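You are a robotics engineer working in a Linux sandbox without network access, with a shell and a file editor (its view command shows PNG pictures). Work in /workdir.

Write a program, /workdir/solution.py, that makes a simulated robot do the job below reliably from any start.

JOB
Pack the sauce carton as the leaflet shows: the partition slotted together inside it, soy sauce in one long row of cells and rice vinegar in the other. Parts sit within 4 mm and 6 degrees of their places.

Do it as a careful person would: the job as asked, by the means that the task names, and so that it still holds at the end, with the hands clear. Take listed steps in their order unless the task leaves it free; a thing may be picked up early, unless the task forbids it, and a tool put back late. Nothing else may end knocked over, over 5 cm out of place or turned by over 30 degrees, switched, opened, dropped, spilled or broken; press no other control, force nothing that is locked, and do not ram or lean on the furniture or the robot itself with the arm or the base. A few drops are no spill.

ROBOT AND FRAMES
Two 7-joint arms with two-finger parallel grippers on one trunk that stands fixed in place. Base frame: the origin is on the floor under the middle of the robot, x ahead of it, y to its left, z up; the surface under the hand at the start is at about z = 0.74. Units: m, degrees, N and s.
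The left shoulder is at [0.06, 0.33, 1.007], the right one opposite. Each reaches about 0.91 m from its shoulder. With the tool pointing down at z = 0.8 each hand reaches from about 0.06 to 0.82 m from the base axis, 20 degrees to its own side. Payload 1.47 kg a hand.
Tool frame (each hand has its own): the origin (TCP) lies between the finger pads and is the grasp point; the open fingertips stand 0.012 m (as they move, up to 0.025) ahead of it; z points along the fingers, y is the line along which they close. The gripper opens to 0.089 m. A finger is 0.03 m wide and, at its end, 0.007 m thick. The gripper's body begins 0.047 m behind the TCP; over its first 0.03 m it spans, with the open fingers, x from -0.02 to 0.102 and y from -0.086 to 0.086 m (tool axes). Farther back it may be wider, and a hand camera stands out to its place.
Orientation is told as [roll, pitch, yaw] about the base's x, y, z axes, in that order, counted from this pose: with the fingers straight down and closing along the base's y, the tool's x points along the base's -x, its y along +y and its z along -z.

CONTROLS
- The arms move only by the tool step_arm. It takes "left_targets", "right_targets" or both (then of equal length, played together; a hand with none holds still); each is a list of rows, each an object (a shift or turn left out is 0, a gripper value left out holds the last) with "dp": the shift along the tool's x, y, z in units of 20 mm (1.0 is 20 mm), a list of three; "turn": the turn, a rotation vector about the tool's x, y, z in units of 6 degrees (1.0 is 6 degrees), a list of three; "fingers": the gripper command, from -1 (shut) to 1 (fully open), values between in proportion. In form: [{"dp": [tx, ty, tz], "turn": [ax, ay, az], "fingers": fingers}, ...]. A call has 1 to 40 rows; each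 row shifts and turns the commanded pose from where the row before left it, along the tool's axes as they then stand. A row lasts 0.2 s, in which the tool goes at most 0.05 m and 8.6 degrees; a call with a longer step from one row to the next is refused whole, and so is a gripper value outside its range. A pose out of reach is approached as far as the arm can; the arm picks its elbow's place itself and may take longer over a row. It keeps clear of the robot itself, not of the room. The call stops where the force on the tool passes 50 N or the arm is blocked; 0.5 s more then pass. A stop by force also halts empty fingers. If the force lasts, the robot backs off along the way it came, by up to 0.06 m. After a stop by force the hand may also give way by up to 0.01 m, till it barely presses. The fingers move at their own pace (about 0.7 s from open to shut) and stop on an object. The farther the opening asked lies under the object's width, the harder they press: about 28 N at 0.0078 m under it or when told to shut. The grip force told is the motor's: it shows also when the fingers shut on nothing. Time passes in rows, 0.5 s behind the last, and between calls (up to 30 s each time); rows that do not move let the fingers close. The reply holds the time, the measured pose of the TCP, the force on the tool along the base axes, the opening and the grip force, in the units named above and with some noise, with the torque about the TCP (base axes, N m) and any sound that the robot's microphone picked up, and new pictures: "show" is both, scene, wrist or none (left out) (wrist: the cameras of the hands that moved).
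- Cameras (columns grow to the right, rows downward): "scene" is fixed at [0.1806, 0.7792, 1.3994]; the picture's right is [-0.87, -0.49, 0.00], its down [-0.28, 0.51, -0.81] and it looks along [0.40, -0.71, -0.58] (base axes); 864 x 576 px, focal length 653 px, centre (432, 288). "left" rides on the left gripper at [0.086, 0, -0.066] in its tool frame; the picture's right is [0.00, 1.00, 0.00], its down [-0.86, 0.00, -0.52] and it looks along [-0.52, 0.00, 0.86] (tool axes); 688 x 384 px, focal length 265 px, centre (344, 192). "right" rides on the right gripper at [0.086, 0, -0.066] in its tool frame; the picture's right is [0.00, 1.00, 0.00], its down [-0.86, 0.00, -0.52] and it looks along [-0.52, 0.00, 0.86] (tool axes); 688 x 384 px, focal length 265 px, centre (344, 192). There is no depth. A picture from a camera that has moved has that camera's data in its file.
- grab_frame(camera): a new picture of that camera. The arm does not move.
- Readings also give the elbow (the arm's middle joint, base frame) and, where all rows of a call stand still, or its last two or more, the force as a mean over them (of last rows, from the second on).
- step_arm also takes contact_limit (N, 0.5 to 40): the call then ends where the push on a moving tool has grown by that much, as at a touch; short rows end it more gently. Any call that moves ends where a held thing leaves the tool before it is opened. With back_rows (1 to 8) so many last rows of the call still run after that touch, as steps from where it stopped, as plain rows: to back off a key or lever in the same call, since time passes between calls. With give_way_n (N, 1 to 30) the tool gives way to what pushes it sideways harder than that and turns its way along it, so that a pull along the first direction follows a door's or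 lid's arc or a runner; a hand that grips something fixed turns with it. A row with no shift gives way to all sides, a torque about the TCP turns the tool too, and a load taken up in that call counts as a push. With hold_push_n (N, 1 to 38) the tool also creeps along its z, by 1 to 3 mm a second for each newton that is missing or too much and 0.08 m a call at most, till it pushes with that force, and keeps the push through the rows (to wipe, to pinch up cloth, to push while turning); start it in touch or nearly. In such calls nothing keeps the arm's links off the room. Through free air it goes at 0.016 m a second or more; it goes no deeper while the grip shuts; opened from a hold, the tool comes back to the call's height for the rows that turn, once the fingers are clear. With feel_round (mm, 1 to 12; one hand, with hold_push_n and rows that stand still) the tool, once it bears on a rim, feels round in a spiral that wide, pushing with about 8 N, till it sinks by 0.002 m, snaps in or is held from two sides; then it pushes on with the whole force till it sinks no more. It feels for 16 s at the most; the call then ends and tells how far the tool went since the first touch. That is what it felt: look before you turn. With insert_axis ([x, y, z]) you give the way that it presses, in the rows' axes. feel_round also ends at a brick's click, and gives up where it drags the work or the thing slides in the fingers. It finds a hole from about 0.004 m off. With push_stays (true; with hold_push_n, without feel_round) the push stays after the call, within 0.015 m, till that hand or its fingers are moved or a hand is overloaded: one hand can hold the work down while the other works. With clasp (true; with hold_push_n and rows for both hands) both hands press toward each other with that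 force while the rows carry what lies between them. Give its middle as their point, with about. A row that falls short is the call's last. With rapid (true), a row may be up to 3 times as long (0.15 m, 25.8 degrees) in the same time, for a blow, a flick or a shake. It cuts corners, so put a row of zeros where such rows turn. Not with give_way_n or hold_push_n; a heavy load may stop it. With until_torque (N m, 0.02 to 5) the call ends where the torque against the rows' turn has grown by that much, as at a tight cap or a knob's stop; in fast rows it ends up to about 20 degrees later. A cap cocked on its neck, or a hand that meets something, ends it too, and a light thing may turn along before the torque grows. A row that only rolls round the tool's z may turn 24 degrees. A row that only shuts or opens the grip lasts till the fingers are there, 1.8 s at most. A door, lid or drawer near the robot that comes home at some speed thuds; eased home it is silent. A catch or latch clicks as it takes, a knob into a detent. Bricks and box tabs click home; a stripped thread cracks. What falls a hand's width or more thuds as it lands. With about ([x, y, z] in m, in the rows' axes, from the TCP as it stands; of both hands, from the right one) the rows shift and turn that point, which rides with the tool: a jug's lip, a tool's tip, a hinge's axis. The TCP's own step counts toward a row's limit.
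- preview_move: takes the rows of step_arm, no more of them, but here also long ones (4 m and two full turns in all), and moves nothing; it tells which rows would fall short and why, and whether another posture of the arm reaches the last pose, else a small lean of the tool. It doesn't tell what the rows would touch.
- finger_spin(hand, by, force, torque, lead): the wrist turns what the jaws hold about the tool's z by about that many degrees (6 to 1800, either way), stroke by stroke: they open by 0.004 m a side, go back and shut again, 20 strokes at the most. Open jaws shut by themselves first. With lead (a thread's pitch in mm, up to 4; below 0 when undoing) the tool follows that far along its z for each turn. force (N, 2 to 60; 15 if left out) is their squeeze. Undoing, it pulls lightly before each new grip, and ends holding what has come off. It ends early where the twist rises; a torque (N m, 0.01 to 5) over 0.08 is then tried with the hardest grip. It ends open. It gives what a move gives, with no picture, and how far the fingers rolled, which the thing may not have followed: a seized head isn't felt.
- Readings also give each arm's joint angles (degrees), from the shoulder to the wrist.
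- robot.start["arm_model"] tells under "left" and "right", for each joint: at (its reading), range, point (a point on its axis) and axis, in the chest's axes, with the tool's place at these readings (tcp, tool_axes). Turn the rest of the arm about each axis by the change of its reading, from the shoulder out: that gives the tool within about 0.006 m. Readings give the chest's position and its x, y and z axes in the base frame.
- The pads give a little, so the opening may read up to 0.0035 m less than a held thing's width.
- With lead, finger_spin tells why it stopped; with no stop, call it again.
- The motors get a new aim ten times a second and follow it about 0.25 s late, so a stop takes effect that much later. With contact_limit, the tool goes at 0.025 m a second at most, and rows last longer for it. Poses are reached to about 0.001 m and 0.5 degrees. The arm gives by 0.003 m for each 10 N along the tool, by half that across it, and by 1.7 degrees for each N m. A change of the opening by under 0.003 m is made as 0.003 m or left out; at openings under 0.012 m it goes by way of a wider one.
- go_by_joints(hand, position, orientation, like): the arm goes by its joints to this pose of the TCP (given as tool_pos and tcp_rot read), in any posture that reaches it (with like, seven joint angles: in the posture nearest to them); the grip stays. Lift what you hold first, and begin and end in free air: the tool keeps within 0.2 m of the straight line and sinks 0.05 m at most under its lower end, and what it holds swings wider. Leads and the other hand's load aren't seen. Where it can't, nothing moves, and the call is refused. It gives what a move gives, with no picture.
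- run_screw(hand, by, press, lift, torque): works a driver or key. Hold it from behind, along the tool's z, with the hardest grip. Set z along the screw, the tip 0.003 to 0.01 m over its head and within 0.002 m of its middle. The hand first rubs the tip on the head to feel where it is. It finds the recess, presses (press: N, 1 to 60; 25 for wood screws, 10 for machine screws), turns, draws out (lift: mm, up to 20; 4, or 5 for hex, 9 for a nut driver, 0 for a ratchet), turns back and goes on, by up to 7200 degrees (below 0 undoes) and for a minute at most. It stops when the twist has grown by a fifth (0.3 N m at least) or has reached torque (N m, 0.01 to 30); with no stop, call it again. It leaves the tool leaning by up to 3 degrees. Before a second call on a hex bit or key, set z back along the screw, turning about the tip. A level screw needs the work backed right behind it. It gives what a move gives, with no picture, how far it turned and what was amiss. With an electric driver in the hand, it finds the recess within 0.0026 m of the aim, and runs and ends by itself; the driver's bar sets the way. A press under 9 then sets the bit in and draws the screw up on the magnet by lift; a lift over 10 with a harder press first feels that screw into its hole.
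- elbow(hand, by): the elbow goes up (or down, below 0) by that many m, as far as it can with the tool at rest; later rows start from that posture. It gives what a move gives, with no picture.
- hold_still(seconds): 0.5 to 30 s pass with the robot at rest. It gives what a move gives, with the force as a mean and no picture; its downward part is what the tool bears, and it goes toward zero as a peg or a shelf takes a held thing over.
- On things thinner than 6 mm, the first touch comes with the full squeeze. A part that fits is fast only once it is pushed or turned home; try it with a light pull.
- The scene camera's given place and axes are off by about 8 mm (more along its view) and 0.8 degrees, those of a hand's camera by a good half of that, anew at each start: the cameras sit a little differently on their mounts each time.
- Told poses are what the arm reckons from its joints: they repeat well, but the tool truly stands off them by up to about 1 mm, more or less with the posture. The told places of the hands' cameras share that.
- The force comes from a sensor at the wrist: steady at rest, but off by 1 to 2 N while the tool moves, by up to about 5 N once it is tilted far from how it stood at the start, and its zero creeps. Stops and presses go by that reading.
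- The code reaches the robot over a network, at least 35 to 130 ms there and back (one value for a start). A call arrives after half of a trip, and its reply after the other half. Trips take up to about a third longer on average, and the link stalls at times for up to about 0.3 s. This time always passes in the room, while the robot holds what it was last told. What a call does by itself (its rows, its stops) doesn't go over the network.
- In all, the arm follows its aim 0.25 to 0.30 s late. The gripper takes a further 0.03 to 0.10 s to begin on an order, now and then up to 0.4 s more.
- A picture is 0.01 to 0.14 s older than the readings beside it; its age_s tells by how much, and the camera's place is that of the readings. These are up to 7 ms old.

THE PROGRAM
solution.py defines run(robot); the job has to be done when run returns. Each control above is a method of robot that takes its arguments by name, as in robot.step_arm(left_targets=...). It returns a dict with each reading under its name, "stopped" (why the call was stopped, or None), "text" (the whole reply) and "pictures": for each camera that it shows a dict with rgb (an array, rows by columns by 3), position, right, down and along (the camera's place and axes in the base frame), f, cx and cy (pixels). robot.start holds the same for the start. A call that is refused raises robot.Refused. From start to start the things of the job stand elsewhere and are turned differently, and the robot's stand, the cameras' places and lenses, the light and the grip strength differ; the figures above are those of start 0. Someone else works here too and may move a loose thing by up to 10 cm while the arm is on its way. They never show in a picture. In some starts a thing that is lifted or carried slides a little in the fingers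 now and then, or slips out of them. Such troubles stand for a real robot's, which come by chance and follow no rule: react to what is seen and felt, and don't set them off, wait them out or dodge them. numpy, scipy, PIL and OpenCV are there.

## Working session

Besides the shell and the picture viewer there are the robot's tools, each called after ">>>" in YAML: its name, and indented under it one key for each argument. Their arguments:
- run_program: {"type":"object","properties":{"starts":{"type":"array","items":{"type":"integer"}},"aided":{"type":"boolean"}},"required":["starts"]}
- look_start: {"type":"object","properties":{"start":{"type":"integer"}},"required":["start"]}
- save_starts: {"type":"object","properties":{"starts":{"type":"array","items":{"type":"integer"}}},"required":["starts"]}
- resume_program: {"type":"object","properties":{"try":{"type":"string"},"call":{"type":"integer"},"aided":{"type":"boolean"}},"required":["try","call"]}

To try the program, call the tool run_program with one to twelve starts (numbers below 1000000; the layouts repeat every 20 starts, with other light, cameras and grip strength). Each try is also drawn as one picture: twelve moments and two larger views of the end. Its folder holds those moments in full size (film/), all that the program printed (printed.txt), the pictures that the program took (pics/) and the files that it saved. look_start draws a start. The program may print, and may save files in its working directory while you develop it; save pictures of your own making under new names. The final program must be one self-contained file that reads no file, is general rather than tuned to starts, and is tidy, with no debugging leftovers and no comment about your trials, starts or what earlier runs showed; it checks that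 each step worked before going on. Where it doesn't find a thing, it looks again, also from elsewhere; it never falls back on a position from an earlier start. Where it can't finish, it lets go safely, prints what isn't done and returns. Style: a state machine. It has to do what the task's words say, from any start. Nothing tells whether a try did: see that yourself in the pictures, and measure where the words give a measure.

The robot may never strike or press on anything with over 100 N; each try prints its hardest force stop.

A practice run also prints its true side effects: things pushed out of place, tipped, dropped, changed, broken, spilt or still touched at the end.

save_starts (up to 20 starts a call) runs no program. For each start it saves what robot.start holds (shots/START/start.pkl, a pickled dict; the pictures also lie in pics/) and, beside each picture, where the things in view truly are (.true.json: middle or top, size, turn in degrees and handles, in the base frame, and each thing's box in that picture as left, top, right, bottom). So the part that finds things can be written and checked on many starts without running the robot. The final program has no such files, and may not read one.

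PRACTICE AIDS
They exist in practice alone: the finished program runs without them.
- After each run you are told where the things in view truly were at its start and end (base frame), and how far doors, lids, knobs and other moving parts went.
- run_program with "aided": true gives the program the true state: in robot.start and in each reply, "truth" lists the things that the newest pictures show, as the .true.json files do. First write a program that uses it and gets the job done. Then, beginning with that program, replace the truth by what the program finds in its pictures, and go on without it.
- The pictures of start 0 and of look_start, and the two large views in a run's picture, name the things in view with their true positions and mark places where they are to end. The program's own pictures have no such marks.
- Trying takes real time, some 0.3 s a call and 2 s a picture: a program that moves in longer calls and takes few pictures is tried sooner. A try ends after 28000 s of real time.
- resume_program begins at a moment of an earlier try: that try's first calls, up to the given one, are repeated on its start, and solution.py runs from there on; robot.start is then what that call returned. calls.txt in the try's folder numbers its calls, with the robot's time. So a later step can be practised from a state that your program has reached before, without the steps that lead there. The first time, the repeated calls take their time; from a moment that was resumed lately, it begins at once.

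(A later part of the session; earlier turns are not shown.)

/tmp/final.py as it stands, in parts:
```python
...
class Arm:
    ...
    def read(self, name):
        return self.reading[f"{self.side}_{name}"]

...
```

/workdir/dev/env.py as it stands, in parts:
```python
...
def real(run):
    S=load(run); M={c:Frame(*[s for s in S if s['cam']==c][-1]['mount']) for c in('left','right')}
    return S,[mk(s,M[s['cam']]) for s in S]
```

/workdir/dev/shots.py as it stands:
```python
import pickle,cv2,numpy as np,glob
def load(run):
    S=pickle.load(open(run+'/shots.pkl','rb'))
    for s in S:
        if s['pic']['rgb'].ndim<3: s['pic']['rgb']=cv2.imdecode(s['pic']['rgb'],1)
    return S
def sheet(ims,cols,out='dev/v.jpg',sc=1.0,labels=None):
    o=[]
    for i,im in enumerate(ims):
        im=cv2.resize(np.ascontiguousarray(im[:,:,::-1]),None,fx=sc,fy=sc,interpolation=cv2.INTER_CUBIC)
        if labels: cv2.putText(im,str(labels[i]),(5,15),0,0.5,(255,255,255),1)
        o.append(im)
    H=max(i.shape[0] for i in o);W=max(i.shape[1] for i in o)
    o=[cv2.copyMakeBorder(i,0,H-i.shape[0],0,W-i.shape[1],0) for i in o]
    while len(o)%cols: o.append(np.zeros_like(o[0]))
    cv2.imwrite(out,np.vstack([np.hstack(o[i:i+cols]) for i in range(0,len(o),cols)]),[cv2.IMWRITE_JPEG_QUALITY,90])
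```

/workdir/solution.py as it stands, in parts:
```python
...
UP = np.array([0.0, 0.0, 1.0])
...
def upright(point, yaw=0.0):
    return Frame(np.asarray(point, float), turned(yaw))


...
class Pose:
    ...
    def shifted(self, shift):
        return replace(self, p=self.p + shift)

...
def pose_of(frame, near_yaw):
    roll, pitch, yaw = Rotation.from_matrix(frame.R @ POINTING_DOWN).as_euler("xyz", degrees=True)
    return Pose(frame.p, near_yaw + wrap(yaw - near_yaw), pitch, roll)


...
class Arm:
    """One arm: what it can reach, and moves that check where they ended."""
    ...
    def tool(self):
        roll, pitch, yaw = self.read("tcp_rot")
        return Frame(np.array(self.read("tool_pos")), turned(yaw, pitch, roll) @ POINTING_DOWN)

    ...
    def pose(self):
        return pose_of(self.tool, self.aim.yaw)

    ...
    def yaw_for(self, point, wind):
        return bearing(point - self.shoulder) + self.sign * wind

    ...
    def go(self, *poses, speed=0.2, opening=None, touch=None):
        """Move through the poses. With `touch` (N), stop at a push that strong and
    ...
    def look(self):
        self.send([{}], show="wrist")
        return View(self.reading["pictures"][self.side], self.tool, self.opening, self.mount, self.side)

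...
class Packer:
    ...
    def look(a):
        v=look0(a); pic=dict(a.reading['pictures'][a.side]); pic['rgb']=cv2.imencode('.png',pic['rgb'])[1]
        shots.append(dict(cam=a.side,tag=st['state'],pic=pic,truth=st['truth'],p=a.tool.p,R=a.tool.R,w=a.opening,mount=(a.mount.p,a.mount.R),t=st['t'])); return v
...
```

>>> run_program:
  starts: [60,67,68,71,72,73,74,75,77,79]
  aided: true

```text
start 60: the program did not end by itself; ended at 143 s after 63 calls; force stops 0; side effects: sauce long is still touched; picture: runs/019_start60/film.png
truly, at the start (base frame, m): open sauce carton middle [0.552, 0.093, 0.773], turned -92.0 degrees; long partition strip middle [0.558, 0.372, 0.795], turned -84.0 degrees; short partition strip middle [0.504, 0.309, 0.795], turned -84.0 degrees; short partition strip middle [0.617, 0.437, 0.795], turned -84.0 degrees; short partition strip middle [0.438, 0.418, 0.795], turned -84.0 degrees; soy sauce bottle middle [0.683, 0.085, 0.815], turned 11.0 degrees; soy sauce bottle middle [0.596, -0.27, 0.815], turned 43.0 degrees; soy sauce bottle middle [0.388, -0.1, 0.815], turned -134.0 degrees; soy sauce bottle middle [0.428, 0.098, 0.815], turned -21.0 degrees; rice vinegar bottle middle [0.677, -0.181, 0.815], turned 83.0 degrees; rice vinegar bottle middle [0.51, -0.095, 0.815], turned 28.0 degrees; rice vinegar bottle middle [0.709, -0.289, 0.815], turned -13.0 degrees; rice vinegar bottle middle [0.627, -0.072, 0.815], turned 166.0 degrees; strip holder middle [0.533, 0.37, 0.753], turned -84.0 degrees
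truly, at the end (base frame, m): open sauce carton middle [0.552, 0.091, 0.773], turned -92.0 degrees; long partition strip middle [0.557, 0.372, 0.821], turned -84.0 degrees; short partition strip middle [0.504, 0.309, 0.795], turned -84.0 degrees; short partition strip middle [0.617, 0.437, 0.795], turned -84.0 degrees; short partition strip middle [0.438, 0.418, 0.795], turned -84.0 degrees; soy sauce bottle middle [0.683, 0.085, 0.815], turned 11.0 degrees; soy sauce bottle middle [0.596, -0.27, 0.815], turned 43.0 degrees; soy sauce bottle middle [0.388, -0.1, 0.815], turned -134.0 degrees; soy sauce bottle middle [0.428, 0.098, 0.815], turned -21.0 degrees; rice vinegar bottle middle [0.677, -0.181, 0.815], turned 83.0 degrees; rice vinegar bottle middle [0.51, -0.095, 0.815], turned 28.0 degrees; rice vinegar bottle middle [0.709, -0.289, 0.815], turned -13.0 degrees; rice vinegar bottle middle [0.627, -0.072, 0.815], turned 166.0 degrees; strip holder middle [0.533, 0.37, 0.753], turned -84.0 degrees; leaflet middle [0.848, 0.112, 0.873], turned -90.0 degrees

start 67: the program ran to its end; ended at 478 s after 276 calls; force stops 0; side effects: none; picture: runs/019_start67/film.png
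truly, at the start (base frame, m): open sauce carton middle [0.536, 0.033, 0.773], turned -65.0 degrees; long partition strip middle [0.445, 0.366, 0.795], turned -98.0 degrees; short partition strip middle [0.378, 0.317, 0.795], turned -98.0 degrees; short partition strip middle [0.517, 0.415, 0.795], turned -98.0 degrees; short partition strip middle [0.339, 0.439, 0.795], turned -98.0 degrees; soy sauce bottle middle [0.625, -0.192, 0.815], turned 80.0 degrees; soy sauce bottle middle [0.324, -0.255, 0.815], turned -1.0 degrees; soy sauce bottle middle [0.356, -0.402, 0.815], turned -53.0 degrees; soy sauce bottle middle [0.387, 0.085, 0.815], turned 161.0 degrees; rice vinegar bottle middle [0.532, -0.205, 0.815], turned -24.0 degrees; rice vinegar bottle middle [0.36, 0.003, 0.815], turned 139.0 degrees; rice vinegar bottle middle [0.597, -0.295, 0.815], turned -36.0 degrees; rice vinegar bottle middle [0.386, -0.137, 0.815], turned -35.0 degrees; strip holder middle [0.42, 0.369, 0.753], turned -98.0 degrees
truly, at the end (base frame, m): open sauce carton middle [0.536, 0.033, 0.773], turned -65.0 degrees; long partition strip middle [0.536, 0.034, 0.789], turned 114.0 degrees; short partition strip middle [0.537, 0.034, 0.789], turned -155.0 degrees; short partition strip middle [0.56, -0.017, 0.789], turned -156.0 degrees; short partition strip middle [0.514, 0.085, 0.789], turned -156.0 degrees; soy sauce bottle middle [0.549, 0.069, 0.819], turned 105.0 degrees; soy sauce bottle middle [0.573, 0.02, 0.819], turned 18.0 degrees; soy sauce bottle middle [0.597, -0.033, 0.819], turned -10.0 degrees; soy sauce bottle middle [0.526, 0.123, 0.819], turned 154.0 degrees; rice vinegar bottle middle [0.523, -0.004, 0.819], turned -3.0 degrees; rice vinegar bottle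 middle [0.475, 0.099, 0.819], turned 137.0 degrees; rice vinegar bottle middle [0.546, -0.056, 0.819], turned -10.0 degrees; rice vinegar bottle middle [0.498, 0.048, 0.819], turned -25.0 degrees; strip holder middle [0.42, 0.369, 0.753], turned -98.0 degrees
The carton is packed.

start 68: the program ran to its end; ended at 503 s after 280 calls; force stops 0; side effects: none; picture: runs/019_start68/film.png
truly, at the start (base frame, m): open sauce carton middle [0.542, -0.072, 0.773], turned -77.0 degrees; long partition strip middle [0.591, 0.228, 0.795], turned -100.0 degrees; short partition strip middle [0.522, 0.181, 0.795], turned -100.0 degrees; short partition strip middle [0.665, 0.274, 0.795], turned -100.0 degrees; short partition strip middle [0.488, 0.305, 0.795], turned -100.0 degrees; soy sauce bottle middle [0.723, -0.102, 0.815], turned -109.0 degrees; soy sauce bottle middle [0.466, -0.517, 0.815], turned 161.0 degrees; soy sauce bottle middle [0.554, -0.478, 0.815], turned 138.0 degrees; soy sauce bottle middle [0.768, -0.188, 0.815], turned -7.0 degrees; rice vinegar bottle middle [0.655, -0.241, 0.815], turned -175.0 degrees; rice vinegar bottle middle [0.545, -0.316, 0.815], turned -59.0 degrees; rice vinegar bottle middle [0.646, -0.495, 0.815], turned 158.0 degrees; rice vinegar bottle middle [0.717, -0.362, 0.815], turned 17.0 degrees; strip holder middle [0.567, 0.233, 0.753], turned -100.0 degrees
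truly, at the end (base frame, m): open sauce carton middle [0.542, -0.073, 0.773], turned -77.0 degrees; long partition strip middle [0.542, -0.074, 0.789], turned 103.0 degrees; short partition strip middle [0.542, -0.073, 0.789], turned 13.0 degrees; short partition strip middle [0.555, -0.128, 0.789], turned -167.0 degrees; short partition strip middle [0.53, -0.019, 0.789], turned -167.0 degrees; soy sauce bottle middle [0.551, 0.015, 0.819], turned -93.0 degrees; soy sauce bottle middle [0.589, -0.15, 0.819], turned -154.0 degrees; soy sauce bottle middle [0.575, -0.093, 0.819], turned 179.0 degrees; soy sauce bottle middle [0.562, -0.038, 0.819], turned 12.0 degrees; rice vinegar bottle middle [0.494, 0.004, 0.819], turned -146.0 degrees; rice vinegar bottle middle [0.508, -0.053, 0.819], turned -29.0 degrees; rice vinegar bottle middle [0.533, -0.161, 0.819], turned -167.0 degrees; rice vinegar bottle middle [0.521, -0.106, 0.819], turned 45.0 degrees
The carton is packed.

start 71: the program ran to its end; ended at 1762 s after 1056 calls; force stops 2, the hardest at 240 N; side effects: none; picture: runs/019_start71/film.png
truly, at the start (base frame, m): open sauce carton middle [0.476, -0.026, 0.773], turned 177.0 degrees; long partition strip middle [0.58, 0.234, 0.795], turned -63.0 degrees; short partition strip middle [0.552, 0.155, 0.795], turned -63.0 degrees; short partition strip middle [0.612, 0.315, 0.795], turned -63.0 degrees; short partition strip middle [0.451, 0.234, 0.795], turned -63.0 degrees; soy sauce bottle middle [0.406, -0.332, 0.815], turned -99.0 degrees; soy sauce bottle middle [0.515, -0.405, 0.815], turned -14.0 degrees; soy sauce bottle middle [0.61, -0.336, 0.815], turned 114.0 degrees; soy sauce bottle middle [0.64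, -0.106, 0.815], turned 178.0 degrees; rice vinegar bottle middle [0.445, -0.525, 0.815], turned -21.0 degrees; rice vinegar bottle middle [0.816, -0.41, 0.815], turned -143.0 degrees; rice vinegar bottle middle [0.536, -0.177, 0.815], turned -46.0 degrees; rice vinegar bottle middle [0.603, -0.458, 0.815], turned 84.0 degrees; strip holder middle [0.558, 0.223, 0.753], turned -63.0 degrees
truly, at the end (base frame, m): open sauce carton middle [0.508, -0.009, 0.773], turned -155.0 degrees; long partition strip middle [0.502, 0.005, 0.768], turned 25.0 degrees; short partition strip middle [0.499, -0.015, 0.813], turned -71.0 degrees; short partition strip middle [0.457, -0.035, 0.814], turned -66.0 degrees; short partition strip middle [0.55, 0.009, 0.813], turned -71.0 degrees; soy sauce bottle middle [0.406, -0.332, 0.815], turned -99.0 degrees; soy sauce bottle middle [0.515, -0.405, 0.815], turned -14.0 degrees; soy sauce bottle middle [0.61, -0.336, 0.815], turned 114.0 degrees; soy sauce bottle middle [0.577, 0.044, 0.801], turned -163.0 degrees; rice vinegar bottle middle [0.445, -0.525, 0.815], turned -21.0 degrees; rice vinegar bottle middle [0.816, -0.41, 0.815], turned -143.0 degrees; rice vinegar bottle middle [0.536, -0.177, 0.815], turned -46.0 degrees; rice vinegar bottle middle [0.603, -0.458, 0.815], turned 84.0 degrees
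CHECK: the short strip is off its place
CARRY: the left arm did not get to its pose: stopped in row 4 (left hand): the held thing left the tool; the commanded pose is now the measured one
INSERT: the soy sauce bottle does not go down into its place
INSERT: the soy sauce bottle does not go down into its place
PICK: the right arm did not get to its pose: stopped in row 18 (right hand): the force on the tool passed its limit at 50 N (the readings are from after the stop); the commanded pose is now the measured one
INSERT: the soy sauce bottle does not go down into its place
INSERT: the soy sauce bottle does not go down into its place
INSERT: the soy sauce bottle does not go down into its place
INSERT: the soy sauce bottle does not go down into its place
INSERT: the soy sauce bottle does not go down into its place
INSERT: the soy sauce bottle does not go down into its place
PICK: the right arm did not get to its pose: stopped in row 19 (right hand): the force on the tool passed its limit at 240 N (the readings are from after the stop); the commanded pose is now the measured one
INSERT: the soy sauce bottle does not go down into its place
INSERT: the soy sauce bottle does not go down into its place
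INSERT: the soy sauce bottle does not go down into its place
INSERT: the soy sauce bottle does not go down into its place
INSERT: the soy sauce bottle does not go down into its place
INSERT: the soy sauce bottle does not go down into its place
INSERT: the soy sauce bottle does not go down into its place
INSERT: the soy sauce bottle does not go down into its place
INSERT: the soy sauce bottle does not go down into its place
INSERT: the soy sauce bottle does not go down into its place
INSERT: the soy sauce bottle does not go down into its place
INSERT: the soy sauce bottle does not go down into its place
INSERT: the soy sauce bottle does not go down into its place
INSERT: the soy sauce bottle does not go down into its place
INSERT: the soy sauce bottle does not go down into its place
Not done: 4 x soy sauce bottle not packed; 4 x rice vinegar bottle not packed

start 72: the program ran to its end; ended at 463 s after 274 calls; force stops 0; side effects: none; picture: runs/019_start72/film.png
truly, at the start (base frame, m): open sauce carton middle [0.57, -0.098, 0.773], turned -94.0 degrees; long partition strip middle [0.642, 0.208, 0.795], turned -95.0 degrees; short partition strip middle [0.577, 0.155, 0.795], turned -95.0 degrees; short partition strip middle [0.711, 0.26, 0.795], turned -95.0 degrees; short partition strip middle [0.532, 0.276, 0.795], turned -95.0 degrees; soy sauce bottle middle [0.576, -0.305, 0.815], turned 51.0 degrees; soy sauce bottle middle [0.686, -0.51, 0.815], turned -37.0 degrees; soy sauce bottle middle [0.735, -0.335, 0.815], turned -155.0 degrees; soy sauce bottle middle [0.442, 0.01, 0.815], turned 157.0 degrees; rice vinegar bottle middle [0.693, -0.106, 0.815], turned 54.0 degrees; rice vinegar bottle middle [0.483, -0.485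, 0.815], turned -18.0 degrees; rice vinegar bottle middle [0.454, -0.172, 0.815], turned -19.0 degrees; rice vinegar bottle middle [0.581, -0.506, 0.815], turned 38.0 degrees; strip holder middle [0.617, 0.21, 0.753], turned -95.0 degrees
truly, at the end (base frame, m): open sauce carton middle [0.57, -0.098, 0.773], turned -94.0 degrees; long partition strip middle [0.571, -0.097, 0.789], turned -94.0 degrees; short partition strip middle [0.571, -0.097, 0.789], turned -3.0 degrees; short partition strip middle [0.574, -0.042, 0.789], turned 176.0 degrees; short partition strip middle [0.568, -0.154, 0.789], turned 177.0 degrees; soy sauce bottle middle [0.6, -0.071, 0.819], turned 73.0 degrees; soy sauce bottle middle [0.592, -0.184, 0.819], turned -5.0 degrees; soy sauce bottle middle [0.597, -0.128, 0.819], turned -134.0 degrees; soy sauce bottle middle [0.603, -0.015, 0.819], turned 145.0 degrees; rice vinegar bottle middle [0.547, -0.011, 0.819], turned 67.0 degrees; rice vinegar bottle middle [0.54, -0.123, 0.819], turned 25.0 degrees; rice vinegar bottle middle [0.543, -0.067, 0.819], turned -13.0 degrees; rice vinegar bottle middle [0.536, -0.179, 0.819], turned 74.0 degrees
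The carton is packed.

start 73: the program did not end by itself; ended at 122 s after 52 calls; force stops 0; side effects: sauce long is still touched; picture: runs/019_start73/film.png
truly, at the start (base frame, m): open sauce carton middle [0.43, -0.005, 0.773], turned -98.0 degrees; long partition strip middle [0.63, 0.266, 0.795], turned -92.0 degrees; short partition strip middle [0.569, 0.21, 0.795], turned -92.0 degrees; short partition strip middle [0.697, 0.322, 0.795], turned -92.0 degrees; short partition strip middle [0.517, 0.328, 0.795], turned -92.0 degrees; soy sauce bottle middle [0.713, -0.472, 0.815], turned 129.0 degrees; soy sauce bottle middle [0.514, -0.402, 0.815], turned -48.0 degrees; soy sauce bottle middle [0.433, -0.382, 0.815], turned 84.0 degrees; soy sauce bottle middle [0.563, 0.017, 0.815], turned 49.0 degrees; rice vinegar bottle middle [0.593, -0.127, 0.815], turned 146.0 degrees; rice vinegar bottle middle [0.604, -0.549, 0.815], turned 55.0 degrees; rice vinegar bottle middle [0.694, -0.235, 0.815], turned 81.0 degrees; rice vinegar bottle middle [0.654, -0.312, 0.815], turned 140.0 degrees; strip holder middle [0.605, 0.267, 0.753], turned -92.0 degrees
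truly, at the end (base frame, m): open sauce carton middle [0.43, -0.005, 0.773], turned -98.0 degrees; long partition strip middle [0.43, -0.006, 0.886], turned 82.0 degrees; short partition strip middle [0.569, 0.21, 0.795], turned -92.0 degrees; short partition strip middle [0.697, 0.322, 0.795], turned -92.0 degrees; short partition strip middle [0.517, 0.328, 0.795], turned -92.0 degrees; soy sauce bottle middle [0.713, -0.472, 0.815], turned 129.0 degrees; soy sauce bottle middle [0.514, -0.402, 0.815], turned -48.0 degrees; soy sauce bottle middle [0.433, -0.382, 0.815], turned 84.0 degrees; soy sauce bottle middle [0.563, 0.017, 0.815], turned 49.0 degrees; rice vinegar bottle middle [0.593, -0.127, 0.815], turned 146.0 degrees; rice vinegar bottle middle [0.694, -0.235, 0.815], turned 81.0 degrees; rice vinegar bottle middle [0.654, -0.312, 0.815], turned 140.0 degrees; strip holder middle [0.605, 0.267, 0.753], turned -92.0 degrees

start 74: the program ran to its end; ended at 532 s after 293 calls; force stops 0; side effects: none; picture: runs/019_start74/film.png
truly, at the start (base frame, m): open sauce carton middle [0.393, 0.047, 0.773], turned -8.0 degrees; long partition strip middle [0.55, 0.304, 0.795], turned -93.0 degrees; short partition strip middle [0.487, 0.249, 0.795], turned -93.0 degrees; short partition strip middle [0.617, 0.359, 0.795], turned -93.0 degrees; short partition strip middle [0.437, 0.367, 0.795], turned -93.0 degrees; soy sauce bottle middle [0.528, -0.141, 0.815], turned -56.0 degrees; soy sauce bottle middle [0.504, -0.386, 0.815], turned -163.0 degrees; soy sauce bottle middle [0.599, -0.286, 0.815], turned 124.0 degrees; soy sauce bottle middle [0.354, -0.428, 0.815], turned -8.0 degrees; rice vinegar bottle middle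 [0.514, -0.479, 0.815], turned -53.0 degrees; rice vinegar bottle middle [0.435, -0.293, 0.815], turned -61.0 degrees; rice vinegar bottle middle [0.308, -0.137, 0.815], turned -174.0 degrees; rice vinegar bottle middle [0.563, 0.001, 0.815], turned 1.0 degrees; strip holder middle [0.525, 0.305, 0.753], turned -93.0 degrees; leaflet middle [0.799, -0.005, 0.873], turned -98.0 degrees
truly, at the end (base frame, m): open sauce carton middle [0.393, 0.047, 0.773], turned -8.0 degrees; long partition strip middle [0.393, 0.047, 0.789], turned 173.0 degrees; short partition strip middle [0.393, 0.047, 0.789], turned -97.0 degrees; short partition strip middle [0.338, 0.055, 0.789], turned 82.0 degrees; short partition strip middle [0.448, 0.04, 0.789], turned 83.0 degrees; soy sauce bottle middle [0.48, 0.063, 0.819], turned -36.0 degrees; soy sauce bottle middle [0.369, 0.08, 0.819], turned -102.0 degrees; soy sauce bottle middle [0.424, 0.071, 0.819], turned 166.0 degrees; soy sauce bottle middle [0.312, 0.086, 0.819], turned 69.0 degrees; rice vinegar bottle middle [0.306, 0.028, 0.819], turned 29.0 degrees; rice vinegar bottle middle [0.363, 0.023, 0.819], turned -17.0 degrees; rice vinegar bottle middle [0.418, 0.014, 0.819], turned -165.0 degrees; rice vinegar bottle middle [0.474, 0.008, 0.819], turned 7.0 degrees
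The carton is packed.

start 75: the program ran to its end; ended at 487 s after 277 calls; force stops 0; side effects: none; picture: runs/019_start75/film.png
truly, at the start (base frame, m): open sauce carton middle [0.607, 0.004, 0.773], turned 87.0 degrees; long partition strip middle [0.62, 0.35, 0.795], turned -117.0 degrees; short partition strip middle [0.541, 0.326, 0.795], turned -117.0 degrees; short partition strip middle [0.705, 0.372, 0.795], turned -117.0 degrees; short partition strip middle [0.544, 0.454, 0.795], turned -117.0 degrees; soy sauce bottle middle [0.627, -0.166, 0.815], turned 94.0 degrees; soy sauce bottle middle [0.498, -0.273, 0.815], turned -68.0 degrees; soy sauce bottle middle [0.681, -0.406, 0.815], turned -156.0 degrees; soy sauce bottle middle [0.672, -0.288, 0.815], turned 78.0 degrees; rice vinegar bottle middle [0.797, -0.094, 0.815], turned 86.0 degrees; rice vinegar bottle middle [0.49, -0.145, 0.815], turned 148.0 degrees; rice vinegar bottle middle [0.483, -0.372, 0.815], turned -100.0 degrees; rice vinegar bottle middle [0.433, -0.001, 0.815], turned -173.0 degrees; strip holder middle [0.598, 0.362, 0.753], turned -117.0 degrees
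truly, at the end (base frame, m): open sauce carton middle [0.607, 0.003, 0.773], turned 87.0 degrees; long partition strip middle [0.607, 0.002, 0.789], turned 86.0 degrees; short partition strip middle [0.607, 0.003, 0.789], turned 177.0 degrees; short partition strip middle [0.604, -0.053, 0.789], turned 177.0 degrees; short partition strip middle [0.611, 0.058, 0.789], turned 176.0 degrees; soy sauce bottle middle [0.641, 0.086, 0.819], turned 114.0 degrees; soy sauce bottle middle [0.638, 0.03, 0.819], turned -44.0 degrees; soy sauce bottle middle [0.63, -0.082, 0.819], turned -125.0 degrees; soy sauce bottle middle [0.632, -0.025, 0.819], turned 103.0 degrees; rice vinegar bottle middle [0.578, -0.022, 0.819], turned 98.0 degrees; rice vinegar bottle middle [0.58, 0.034, 0.819], turned 160.0 degrees; rice vinegar bottle middle [0.574, -0.079, 0.819], turned -68.0 degrees; rice vinegar bottle middle [0.583, 0.09, 0.819], turned -176.0 degrees
The carton is packed.

start 77: the program ran to its end; ended at 497 s after 273 calls; force stops 0; side effects: none; picture: runs/019_start77/film.png
truly, at the start (base frame, m): open sauce carton middle [0.535, 0.081, 0.773], turned -156.0 degrees; long partition strip middle [0.618, 0.376, 0.795], turned -87.0 degrees; short partition strip middle [0.561, 0.315, 0.795], turned -87.0 degrees; short partition strip middle [0.679, 0.438, 0.795], turned -87.0 degrees; short partition strip middle [0.5, 0.427, 0.795], turned -87.0 degrees; soy sauce bottle middle [0.576, -0.076, 0.815], turned 173.0 degrees; soy sauce bottle middle [0.719, -0.043, 0.815], turned -120.0 degrees; soy sauce bottle middle [0.485, -0.298, 0.815], turned -30.0 degrees; soy sauce bottle middle [0.682, -0.278, 0.815], turned -102.0 degrees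; rice vinegar bottle middle [0.49, -0.105, 0.815], turned -142.0 degrees; rice vinegar bottle middle [0.588, -0.177, 0.815], turned 178.0 degrees; rice vinegar bottle middle [0.395, -0.199, 0.815], turned -168.0 degrees; rice vinegar bottle middle [0.491, -0.384, 0.815], turned 179.0 degrees; strip holder middle [0.593, 0.375, 0.753], turned -87.0 degrees
truly, at the end (base frame, m): open sauce carton middle [0.535, 0.081, 0.773], turned -156.0 degrees; long partition strip middle [0.535, 0.081, 0.789], turned -156.0 degrees; short partition strip middle [0.535, 0.081, 0.789], turned -67.0 degrees; short partition strip middle [0.586, 0.104, 0.789], turned 113.0 degrees; short partition strip middle [0.483, 0.059, 0.789], turned 113.0 degrees; soy sauce bottle middle [0.624, 0.089, 0.819], turned -173.0 degrees; soy sauce bottle middle [0.572, 0.068, 0.819], turned -106.0 degrees; soy sauce bottle middle [0.521, 0.043, 0.819], turned 4.0 degrees; soy sauce bottle middle [0.47, 0.021, 0.819], turned -62.0 degrees; rice vinegar bottle middle [0.601, 0.141, 0.819], turned -128.0 degrees; rice vinegar bottle middle [0.55, 0.118, 0.819], turned -155.0 degrees; rice vinegar bottle middle [0.497, 0.095, 0.819], turned -145.0 degrees; rice vinegar bottle middle [0.446, 0.073, 0.819], turned -128.0 degrees
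The carton is packed.

start 79: the program ran to its end; ended at 504 s after 283 calls; force stops 0; side effects: none; picture: runs/019_start79/film.png
truly, at the start (base frame, m): open sauce carton middle [0.35, 0.032, 0.773], turned 122.0 degrees; long partition strip middle [0.379, 0.424, 0.795], turned -86.0 degrees; short partition strip middle [0.323, 0.362, 0.795], turned -86.0 degrees; short partition strip middle [0.44, 0.486, 0.795], turned -86.0 degrees; short partition strip middle [0.261, 0.474, 0.795], turned -86.0 degrees; soy sauce bottle middle [0.347, -0.21, 0.815], turned -51.0 degrees; soy sauce bottle middle [0.252, -0.193, 0.815], turned -167.0 degrees; soy sauce bottle middle [0.457, -0.212, 0.815], turned 57.0 degrees; soy sauce bottle middle [0.518, -0.031, 0.815], turned 148.0 degrees; rice vinegar bottle middle [0.663, -0.14, 0.815], turned -172.0 degrees; rice vinegar bottle middle [0.28, -0.31, 0.815], turned 54.0 degrees; rice vinegar bottle middle [0.421, -0.303, 0.815], turned -10.0 degrees; rice vinegar bottle middle [0.549, 0.152, 0.815], turned -80.0 degrees; strip holder middle [0.354, 0.422, 0.753], turned -86.0 degrees
truly, at the end (base frame, m): open sauce carton middle [0.351, 0.032, 0.773], turned 122.0 degrees; long partition strip middle [0.351, 0.032, 0.789], turned 122.0 degrees; short partition strip middle [0.351, 0.032, 0.789], turned -148.0 degrees; short partition strip middle [0.322, 0.079, 0.789], turned -147.0 degrees; short partition strip middle [0.381, -0.015, 0.789], turned -149.0 degrees; soy sauce bottle middle [0.359, 0.071, 0.819], turned -24.0 degrees; soy sauce bottle middle [0.389, 0.023, 0.819], turned -156.0 degrees; soy sauce bottle middle [0.42, -0.025, 0.819], turned 81.0 degrees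; soy sauce bottle middle [0.329, 0.118, 0.819], turned 174.0 degrees; rice vinegar bottle middle [0.372, -0.054, 0.819], turned -148.0 degrees; rice vinegar bottle middle [0.341, -0.007, 0.819], turned 98.0 degrees; rice vinegar bottle middle [0.311, 0.041, 0.819], turned 45.0 degrees; rice vinegar bottle middle [0.282, 0.088, 0.819], turned -60.0 degrees; strip holder middle [0.354, 0.422, 0.753], turned -86.0 degrees
The carton is packed.
```

```bash
cd /workdir && for s in 60 73; do ls -la runs/019_start$s | head -12; cat runs/019_start$s/printed.txt | tail -5; tail -5 runs/019_start$s/log.txt | cut -c1-200; tail -3 runs/019_start$s/calls.txt; done; head -40 runs/019_start71/log.txt | cut -c1-220; free -m; nproc
```

```text
total 1644
drwxr-xr-x  4 agent agent    4096 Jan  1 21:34 .
drwxr-xr-x 48 agent agent    4096 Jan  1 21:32 ..
-rw-r--r--  1 agent agent    1204 Jan  1  1970 calls.txt
drwxr-xr-x  2 agent agent    4096 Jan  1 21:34 film
-rw-r--r--  1 agent agent 1576555 Jan  1  1970 film.png
-rw-r--r--  1 agent agent     554 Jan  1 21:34 log.txt
drwxr-xr-x  2 agent agent    4096 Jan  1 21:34 pics
-rw-r--r--  1 agent agent       0 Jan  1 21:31 printed.txt
-rw-r--r--  1 agent agent   81579 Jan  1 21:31 solution.py
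long [0.558 0.372] (0.0,) left pitch 0 wind 270 t 89.5 call 40 shot 16
    carry slide 3.7 tilt 0.0 score 0.94 INSERT shot 19
    blocked 1 shot 19 call 55
    carry slide 3.7 tilt 0.0 score 0.12 INSERT shot 21
    blocked 1 shot 21 call 62
61 140.6 s step_arm
62 141.8 s step_arm
63 142.6 s step_arm
total 1680
drwxr-xr-x  4 agent agent    4096 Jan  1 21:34 .
drwxr-xr-x 48 agent agent    4096 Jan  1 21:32 ..
-rw-r--r--  1 agent agent     979 Jan  1  1970 calls.txt
drwxr-xr-x  2 agent agent    4096 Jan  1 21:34 film
-rw-r--r--  1 agent agent 1611322 Jan  1  1970 film.png
-rw-r--r--  1 agent agent     390 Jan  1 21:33 log.txt
drwxr-xr-x  2 agent agent    4096 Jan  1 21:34 pics
-rw-r--r--  1 agent agent       0 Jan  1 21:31 printed.txt
-rw-r--r--  1 agent agent   81579 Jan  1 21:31 solution.py
survey t 42.6 cpu 5.1 shots 0 7 carton (array([ 0.422, -0.005]), -98) {'long': 0, 'short': 0, 'soy': 0, 'vinegar': 0} packed 0 lying 0 leaflet True -> EXAMINE
examine t 91.4 cpu 7.3 shots 8 15 carton (array([ 0.429, -0.005]), -98) {'long': 1, 'short': 3, 'soy': 4, 'vinegar': 4} packed 0 lying 0 leaflet True -> CHOOSE
long [0.63  0.266] (0.0,) left pitch 0 wind 274 t 91.4 call 41 shot 16
50 113.6 s step_arm
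51 121.0 s step_arm
52 121.8 s step_arm
survey t 42.0 cpu 5.1 shots 0 7 carton (array([ 0.478, -0.028]), -3) {'long': 0, 'short': 0, 'soy': 0, 'vinegar': 0} packed 0 lying 0 leaflet True -> EXAMINE
examine t 91.8 cpu 7.3 shots 8 15 carton (array([ 0.476, -0.026]), -3) {'long': 1, 'short': 3, 'soy': 4, 'vinegar': 4} packed 0 lying 0 leaflet True -> CHOOSE
long [0.58  0.234] (0.0,) left pitch 0 wind 127 t 91.8 call 40 shot 16
     seen [ 0.  -0.9] 0.3 TRUE [ 0.1 -1.   0. ] tilt 0 yaw 0  
short [0.552 0.155] (0,) left pitch 0 wind 136 t 139.2 call 66 shot 24
     seen [ 0.6 11.7] -2.1 TRUE [-2.3  5.9 33. ] tilt 8 yaw -1 proud 33.8 
short [0.451 0.234] (1,) left pitch 0 wind 130 t 169.3 call 86 shot 29
     seen [-0.1  2.1] -0.2 TRUE [-2.2  2.1 33. ] tilt 6 yaw 0 proud 33.5 
short [0.611 0.315] (-1,) left pitch 0 wind 118 t 201.5 call 106 shot 34
      stop: stopped in row 4 (left hand): the held thing left the tool; the commanded pose is now the measured one
  !! carry t=217.0 call 116 shot 36: Setback('the left arm did not get to its pose: stopped in row 4 (left hand): the held thing left the tool; the commanded pose is now the measured one') [0.61  0.315 0.902]
recover -> SURVEY t 222.5 []
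survey t 255.7 cpu 4.8 shots 37 44 carton (array([ 0.477, -0.026]), -2) {'long': 0, 'short': 0, 'soy': 4, 'vinegar': 4} packed 3 lying 0 leaflet True -> EXAMINE
examine t 288.7 cpu 5.5 shots 45 49 carton (array([ 0.477, -0.026]), -3) {'long': 0, 'short': 1, 'soy': 4, 'vinegar': 4} packed 3 lying 0 leaflet True -> CHOOSE
short [0.612 0.315] (-1,) left pitch 0 wind 118 t 288.7 call 151 shot 50
     seen [-0.2 -2.4] -0.5 TRUE [-2.9 -0.3 33. ] tilt 6 yaw 0 proud 33.2 
soy [ 0.639 -0.106] (1.5,) right pitch 0 wind 180 t 325.0 call 171 shot 55
    blocked 1 shot 58 call 189
  !! insert t=368.6 call 196 shot 60: Setback('the soy sauce bottle does not go down into its place') [0.564 0.007 0.99 ]
recover -> CARRY t 371.6 []
soy [ 0.64  -0.105] (1.5,) right pitch 0 wind 180 t 384.5 call 207 shot 64
    carry slide 0.0 tilt 0.0 score 0.86 SURVEY shot 67
survey t 419.3 cpu 4.2 shots 68 71 carton (array([ 0.481, -0.019]), 2) {'long': 0, 'short': 0, 'soy': 3, 'vinegar': 4} packed 4 lying 0 leaflet True -> EXAMINE
examine t 438.0 cpu 7.1 shots 72 74 carton (array([ 0.481, -0.015]), 2) {'long': 0, 'short': 0, 'soy': 1, 'vinegar': 1} packed 4 lying 1 leaflet True -> CARRY
    blocked 1 shot 76 call 243
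  !! insert t=476.8 call 250 shot 78: Setback('the soy sauce bottle does not go down into its place') [0.564 0.028 0.99 ]
recover -> CARRY t 479.8 []
    carry slide 4.0 tilt -0.3 score 0.86 INSERT shot 80
soy [ 0.6  -0.46] None right pitch 40 wind 262 t 492.8 call 261 shot 82
      stop: stopped in row 18 (right hand): the force on the tool passed its limit at 50 N (the readings are from after the stop); the commanded pose is now the m
  !! pick t=497.5 call 262 shot 81: Setback('the right arm did not get to its pose: stopped in row 18 (right hand): the force on the tool passed its limit at 50 N (the readings are from after the stop); the commanded pos
recover -> SURVEY t 502.1 []
survey t 538.9 cpu 4.7 shots 82 89 carton (array([ 0.486, -0.005]), 7) {'long': 0, 'short': 0, 'soy': 2, 'vinegar': 1} packed 4 lying 1 leaflet True -> EXAMINE
examine t 557.6 cpu 4.3 shots 90 92 carton (array([ 0.485, -0.005]), 7) {'long': 0, 'short': 0, 'soy': 4, 'vinegar': 4} packed 4 lying 0 leaflet True -> CHOOSE
soy [ 0.638 -0.105] (1.5,) right pitch 0 wind 179 t 557.6 call 290 shot 93
    blocked 1 shot 96 call 307
  !! insert t=604.6 call 314 shot 98: Setback('the soy sauce bottle does not go down into its place') [0.565 0.042 0.989]
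recover -> CARRY t 607.7 []
soy [ 0.638 -0.105] (1.5,) right pitch 0 wind 180 t 620.9 call 325 shot 102
    carry slide 5.0 tilt 0.0 score 0.81 INSERT shot 105
               total        used        free      shared  buff/cache   available
Mem:            3984         385        3026          13         799        3599
Swap:              0           0           0
2
```

```bash
cd /workdir && cat > /tmp/t12.py <<'E'
exec(open('dev/env.py').read())
S,V=real('runs/019_start71')
for i in range(19,30): print(i,S[i]['tag'],S[i]['t'],np.round(S[i]['p'],4),'w %.4f'%S[i]['w'],[(t['centre'],t['yaw'],t['tilt']) for t in S[i]['truth'] if 'long' in t['name']])
ids=[21,22,23,26,27,28]
sheet([(np.clip((V[i].rgb/255.)**0.6,0,1)*255).astype(np.uint8) for i in ids],3,labels=ids,sc=0.8)
E
python3 /tmp/t12.py; grep -n -B3 -A1 '240 N' runs/019_start71/log.txt | cut -c1-260; ls runs/019_start60/pics | tail -12
```

```text
19 carry long 118.5 [ 0.4761 -0.0256  0.9238] w 0.0041 [([0.477, -0.025, 0.887], -3.0, 0)]
20 release long 126.2 [ 0.4755 -0.0261  0.8261] w 0.0041 [([0.477, -0.026, 0.789], -2.0, 0)]
21 release long 134.3 [ 0.4759 -0.0258  0.8258] w 0.0126 [([0.477, -0.027, 0.789], -2.0, 0)]
22 release long 135.2 [ 0.4759 -0.0258  0.8258] w 0.0126 [([0.477, -0.027, 0.789], -2.0, 0)]
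23 check long 139.2 [ 0.4756 -0.0258  0.8961] w 0.0303 [([0.477, -0.027, 0.789], -2.0, 0)]
24 pick short 142.7 [0.5509 0.155  0.9025] w 0.0303 [([0.477, -0.027, 0.789], -2.0, 0)]
25 pick short 149.4 [0.5525 0.155  0.8318] w 0.0041 [([0.477, -0.027, 0.789], -2.0, 0)]
26 carry short 152.2 [0.5526 0.1548 0.8814] w 0.0041 [([0.477, -0.027, 0.789], -2.0, 0)]
27 carry short 156.2 [ 0.4753 -0.026   0.9519] w 0.0041 [([0.477, -0.027, 0.789], -2.0, 0)]
28 check short 169.3 [ 0.4764 -0.0253  0.9014] w 0.0300 [([0.477, 0.002, 0.779], -3.0, 41)]
29 pick short 174.3 [0.4501 0.2333 0.9021] w 0.0300 [([0.477, 0.002, 0.779], -3.0, 41)]
65-recover -> CARRY t 911.4 []
66-    carry slide 2.3 tilt -0.2 score 0.85 INSERT shot 154
67-soy [ 0.588 -0.456] None right pitch 40 wind 269 t 925.2 call 512 shot 156
68:      stop: stopped in row 19 (right hand): the force on the tool passed its limit at 240 N (the readings are from after the stop); the commanded pose is now the 
69:  !! pick t=930.1 call 513 shot 155: Setback('the right arm did not get to its pose: stopped in row 19 (right hand): the force on the tool passed its limit at 240 N (the readings are from after the stop); the commanded pose is now the measured one') [ 0.596
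70-recover -> SURVEY t 934.7 []
061_left.json
061_left.png
063_left.json
063_left.png
066_left.json
066_left.png
072_left.json
072_left.png
075_left.json
075_left.png
080_left.json
080_left.png
```

View /workdir/dev/v.jpg

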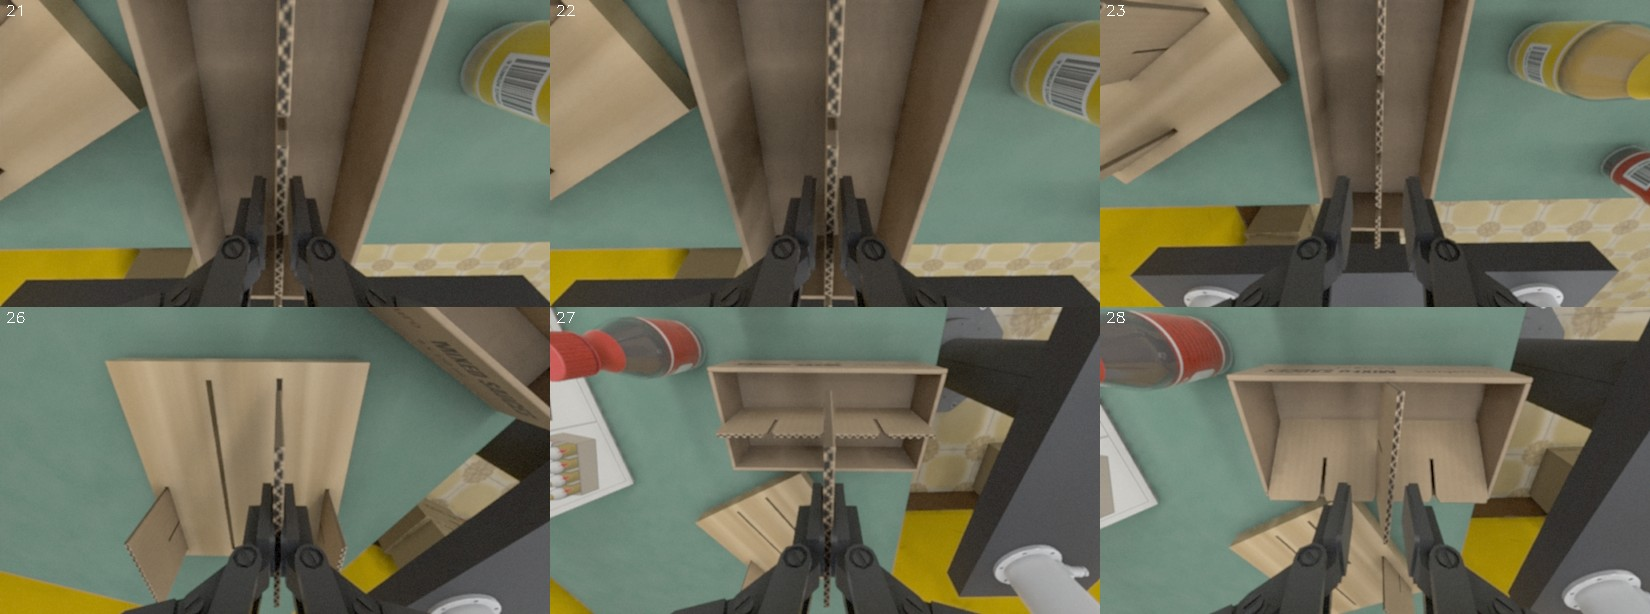

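```bash
cd /workdir && sed -n 74,87p runs/019_start71/calls.txt | tr '\n' ';'; cat > dev/exp_head.py <<'E'


import pickle
def attach(robot):
    """arms for a resumed run"""
    st=dict(robot.start); base=pickle.load(open('/workdir/shots/0/start.pkl','rb'))
    class R: 
        Refused=robot.Refused
        def __getattr__(s,n): return getattr(robot,n)
    r=R(); r.start=base; arms=[Arm(r,'left'),Arm(r,'right')]
    rd=robot.hold_still(seconds=0.5)
    for a in arms:
        a.reading=rd; a.aim=pose_of(a.tool,a.yaw_for(a.tool.p,a.read('joint angles')[6]+180))
    return arms
LOG=open('log.txt','w')
def P(*a,**k): print(*a,file=LOG,flush=True,**k)
def TT(r,name): return [t for t in r['truth'] if name in t['name']]
def tfr(t): return upright(np.array(t['centre'])-t['size'][2]/2*UP,t['yaw'])
np.set_printoptions(suppress=True,linewidth=170)
E
cat > dev/exp.sh <<'E'
#!/bin/bash
cd /workdir; cat dev/src/*.py dev/exp_head.py $1 > solution.py
E
chmod +x dev/exp.sh; cat > /tmp/e1.py <<'E'
def run(robot):
    L,R=attach(robot); ims=[]
    for k in range(9):
        v=L.look(); ims.append(v.rgb[60:330,230:460]); P(np.round(L.tool.p,4),np.round([L.pose.yaw,L.pose.pitch,L.pose.roll],2),[(t['centre'],t['yaw'],t['tilt']) for t in TT(L.reading,'strip') if t['centre'][1]<0.05 and 'holder' not in t['name']])
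        if L.go(L.aim.shifted(-0.008*UP),touch=2.5): P('touch')
    cv2.imwrite('x.jpg',np.vstack([np.hstack(ims[:5]),np.hstack(ims[4:])])[...,::-1])
E
dev/exp.sh /tmp/e1.py
```

```text
74 151.3 s step_arm;75 152.2 s step_arm;76 155.2 s step_arm;77 156.2 s step_arm;78 157.6 s step_arm;79 158.5 s step_arm;80 162.1 s step_arm;81 163.2 s step_arm;82 164.5 s step_arm;83 165.6 s step_arm;84 166.9 s step_arm;85 168.4 s step_arm;86 169.3 s step_arm;87 172.7 s step_arm;
```

>>> resume_program:
  try: "019_start71"
  call: 79
  aided: true

```text
start 71: the program ran to its end; ended at 177 s after 19 calls; force stops 0; side effects: sauce long is still touched; sauce cross is still touched; picture: runs/020_start71/film.png
truly, at the start (base frame, m): open sauce carton middle [0.476, -0.026, 0.773], turned 177.0 degrees; long partition strip middle [0.58, 0.234, 0.795], turned -63.0 degrees; short partition strip middle [0.552, 0.155, 0.795], turned -63.0 degrees; short partition strip middle [0.612, 0.315, 0.795], turned -63.0 degrees; short partition strip middle [0.451, 0.234, 0.795], turned -63.0 degrees; soy sauce bottle middle [0.406, -0.332, 0.815], turned -99.0 degrees; soy sauce bottle middle [0.515, -0.405, 0.815], turned -14.0 degrees; soy sauce bottle middle [0.61, -0.336, 0.815], turned 114.0 degrees; soy sauce bottle middle [0.64, -0.106, 0.815], turned 178.0 degrees; rice vinegar bottle middle [0.445, -0.525, 0.815], turned -21.0 degrees; rice vinegar bottle middle [0.816, -0.41, 0.815], turned -143.0 degrees; rice vinegar bottle middle [0.536, -0.177, 0.815], turned -46.0 degrees; rice vinegar bottle middle [0.603, -0.458, 0.815], turned 84.0 degrees; strip holder middle [0.558, 0.223, 0.753], turned -63.0 degrees
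truly, at the end (base frame, m): open sauce carton middle [0.477, -0.026, 0.773], turned 177.0 degrees; long partition strip middle [0.476, -0.025, 0.789], turned -2.0 degrees; short partition strip middle [0.476, -0.025, 0.822], turned -92.0 degrees; short partition strip middle [0.612, 0.315, 0.795], turned -63.0 degrees; short partition strip middle [0.451, 0.234, 0.795], turned -63.0 degrees; soy sauce bottle middle [0.406, -0.332, 0.815], turned -99.0 degrees; soy sauce bottle middle [0.515, -0.405, 0.815], turned -14.0 degrees; soy sauce bottle middle [0.61, -0.336, 0.815], turned 114.0 degrees; soy sauce bottle middle [0.64, -0.106, 0.815], turned 178.0 degrees; rice vinegar bottle middle [0.445, -0.525, 0.815], turned -21.0 degrees; rice vinegar bottle middle [0.816, -0.41, 0.815], turned -143.0 degrees; rice vinegar bottle middle [0.536, -0.177, 0.815], turned -46.0 degrees; rice vinegar bottle middle [0.603, -0.458, 0.815], turned 84.0 degrees; strip holder middle [0.558, 0.223, 0.753], turned -63.0 degrees; leaflet middle [0.869, -0.133, 0.873], turned -97.0 degrees
```

```bash
cd /workdir && cat runs/020_start71/log.txt
```

```text
[ 0.476  -0.0253  0.9234] [87.5  0.   0.3] [([0.477, -0.027, 0.789], -2.0, 0), ([0.476, -0.025, 0.887], -92.0, 0)]
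[ 0.476  -0.0255  0.9155] [87.5  0.   0.3] [([0.477, -0.027, 0.789], -2.0, 0), ([0.476, -0.025, 0.879], -92.0, 0)]
[ 0.476  -0.0256  0.9076] [87.5  0.   0.3] [([0.477, -0.026, 0.789], -2.0, 0), ([0.476, -0.025, 0.871], -92.0, 0)]
[ 0.4761 -0.0257  0.8997] [87.5  0.   0.3] [([0.477, -0.026, 0.789], -2.0, 0), ([0.476, -0.025, 0.863], -92.0, 0)]
[ 0.476  -0.0259  0.8914] [87.5  0.   0.3] [([0.477, -0.026, 0.789], -2.0, 1), ([0.476, -0.025, 0.855], -92.0, 0)]
[ 0.4758 -0.0255  0.8833] [87.5  0.   0.3] [([0.477, -0.026, 0.789], -2.0, 1), ([0.476, -0.025, 0.846], -92.0, 0)]
[ 0.4761 -0.0256  0.8754] [87.5  0.   0.3] [([0.477, -0.026, 0.789], -2.0, 1), ([0.476, -0.025, 0.839], -92.0, 0)]
[ 0.4757 -0.0257  0.8678] [87.5  0.   0.3] [([0.477, -0.026, 0.789], -2.0, 1), ([0.476, -0.025, 0.831], -92.0, 0)]
[ 0.4758 -0.0259  0.8593] [87.5  0.   0.3] [([0.476, -0.025, 0.789], -2.0, 1), ([0.476, -0.025, 0.822], -92.0, 0)]
touch
```

View /workdir/runs/020_start71/x.jpg

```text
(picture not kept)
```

```bash
cd /workdir && cat > /tmp/e1.py <<'E'
def run(robot):
    L,R=attach(robot); L.look(); P(np.round(L.tool.p,4),[(t['centre'],t['yaw'],t['tilt']) for t in TT(L.reading,'strip') if t['centre'][1]<0.05 and 'holder' not in t['name']])
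E
dev/exp.sh /tmp/e1.py; python3 - <<'E'
import cv2,glob,json,numpy as np
F=sorted(glob.glob('/workdir/runs/019_start60/pics/*_left.png'))[-6:]
ims=[(np.clip((cv2.imread(f)/255.)**0.6,0,1)*255).astype(np.uint8) for f in F]
cv2.imwrite('/workdir/dev/v.jpg',cv2.resize(np.vstack([np.hstack(ims[:3]),np.hstack(ims[3:])]),None,fx=0.8,fy=0.8))
for f in F: print(f[-12:],np.round(json.load(open(f[:-3]+'json'))['position'],4))
E
tail -16 runs/019_start60/calls.txt | tr '\n' ';'
```

```text
061_left.png [0.5482 0.4578 0.8982]
063_left.png [0.548  0.4579 0.948 ]
066_left.png [0.5492 0.0058 0.9932]
072_left.png [0.5491 0.0053 0.9743]
075_left.png [0.5487 0.4575 0.9714]
080_left.png [0.5482 0.4579 0.9515]
48 110.9 s step_arm;49 111.8 s step_arm;50 119.5 s step_arm;51 120.4 s step_arm;52 122.0 s step_arm;53 122.8 s step_arm;54 125.7 s step_arm;55 127.6 s step_arm;56 128.4 s step_arm;57 135.5 s step_arm;58 136.3 s step_arm;59 137.9 s step_arm;60 138.8 s step_arm;61 140.6 s step_arm;62 141.8 s step_arm;63 142.6 s step_arm;
```

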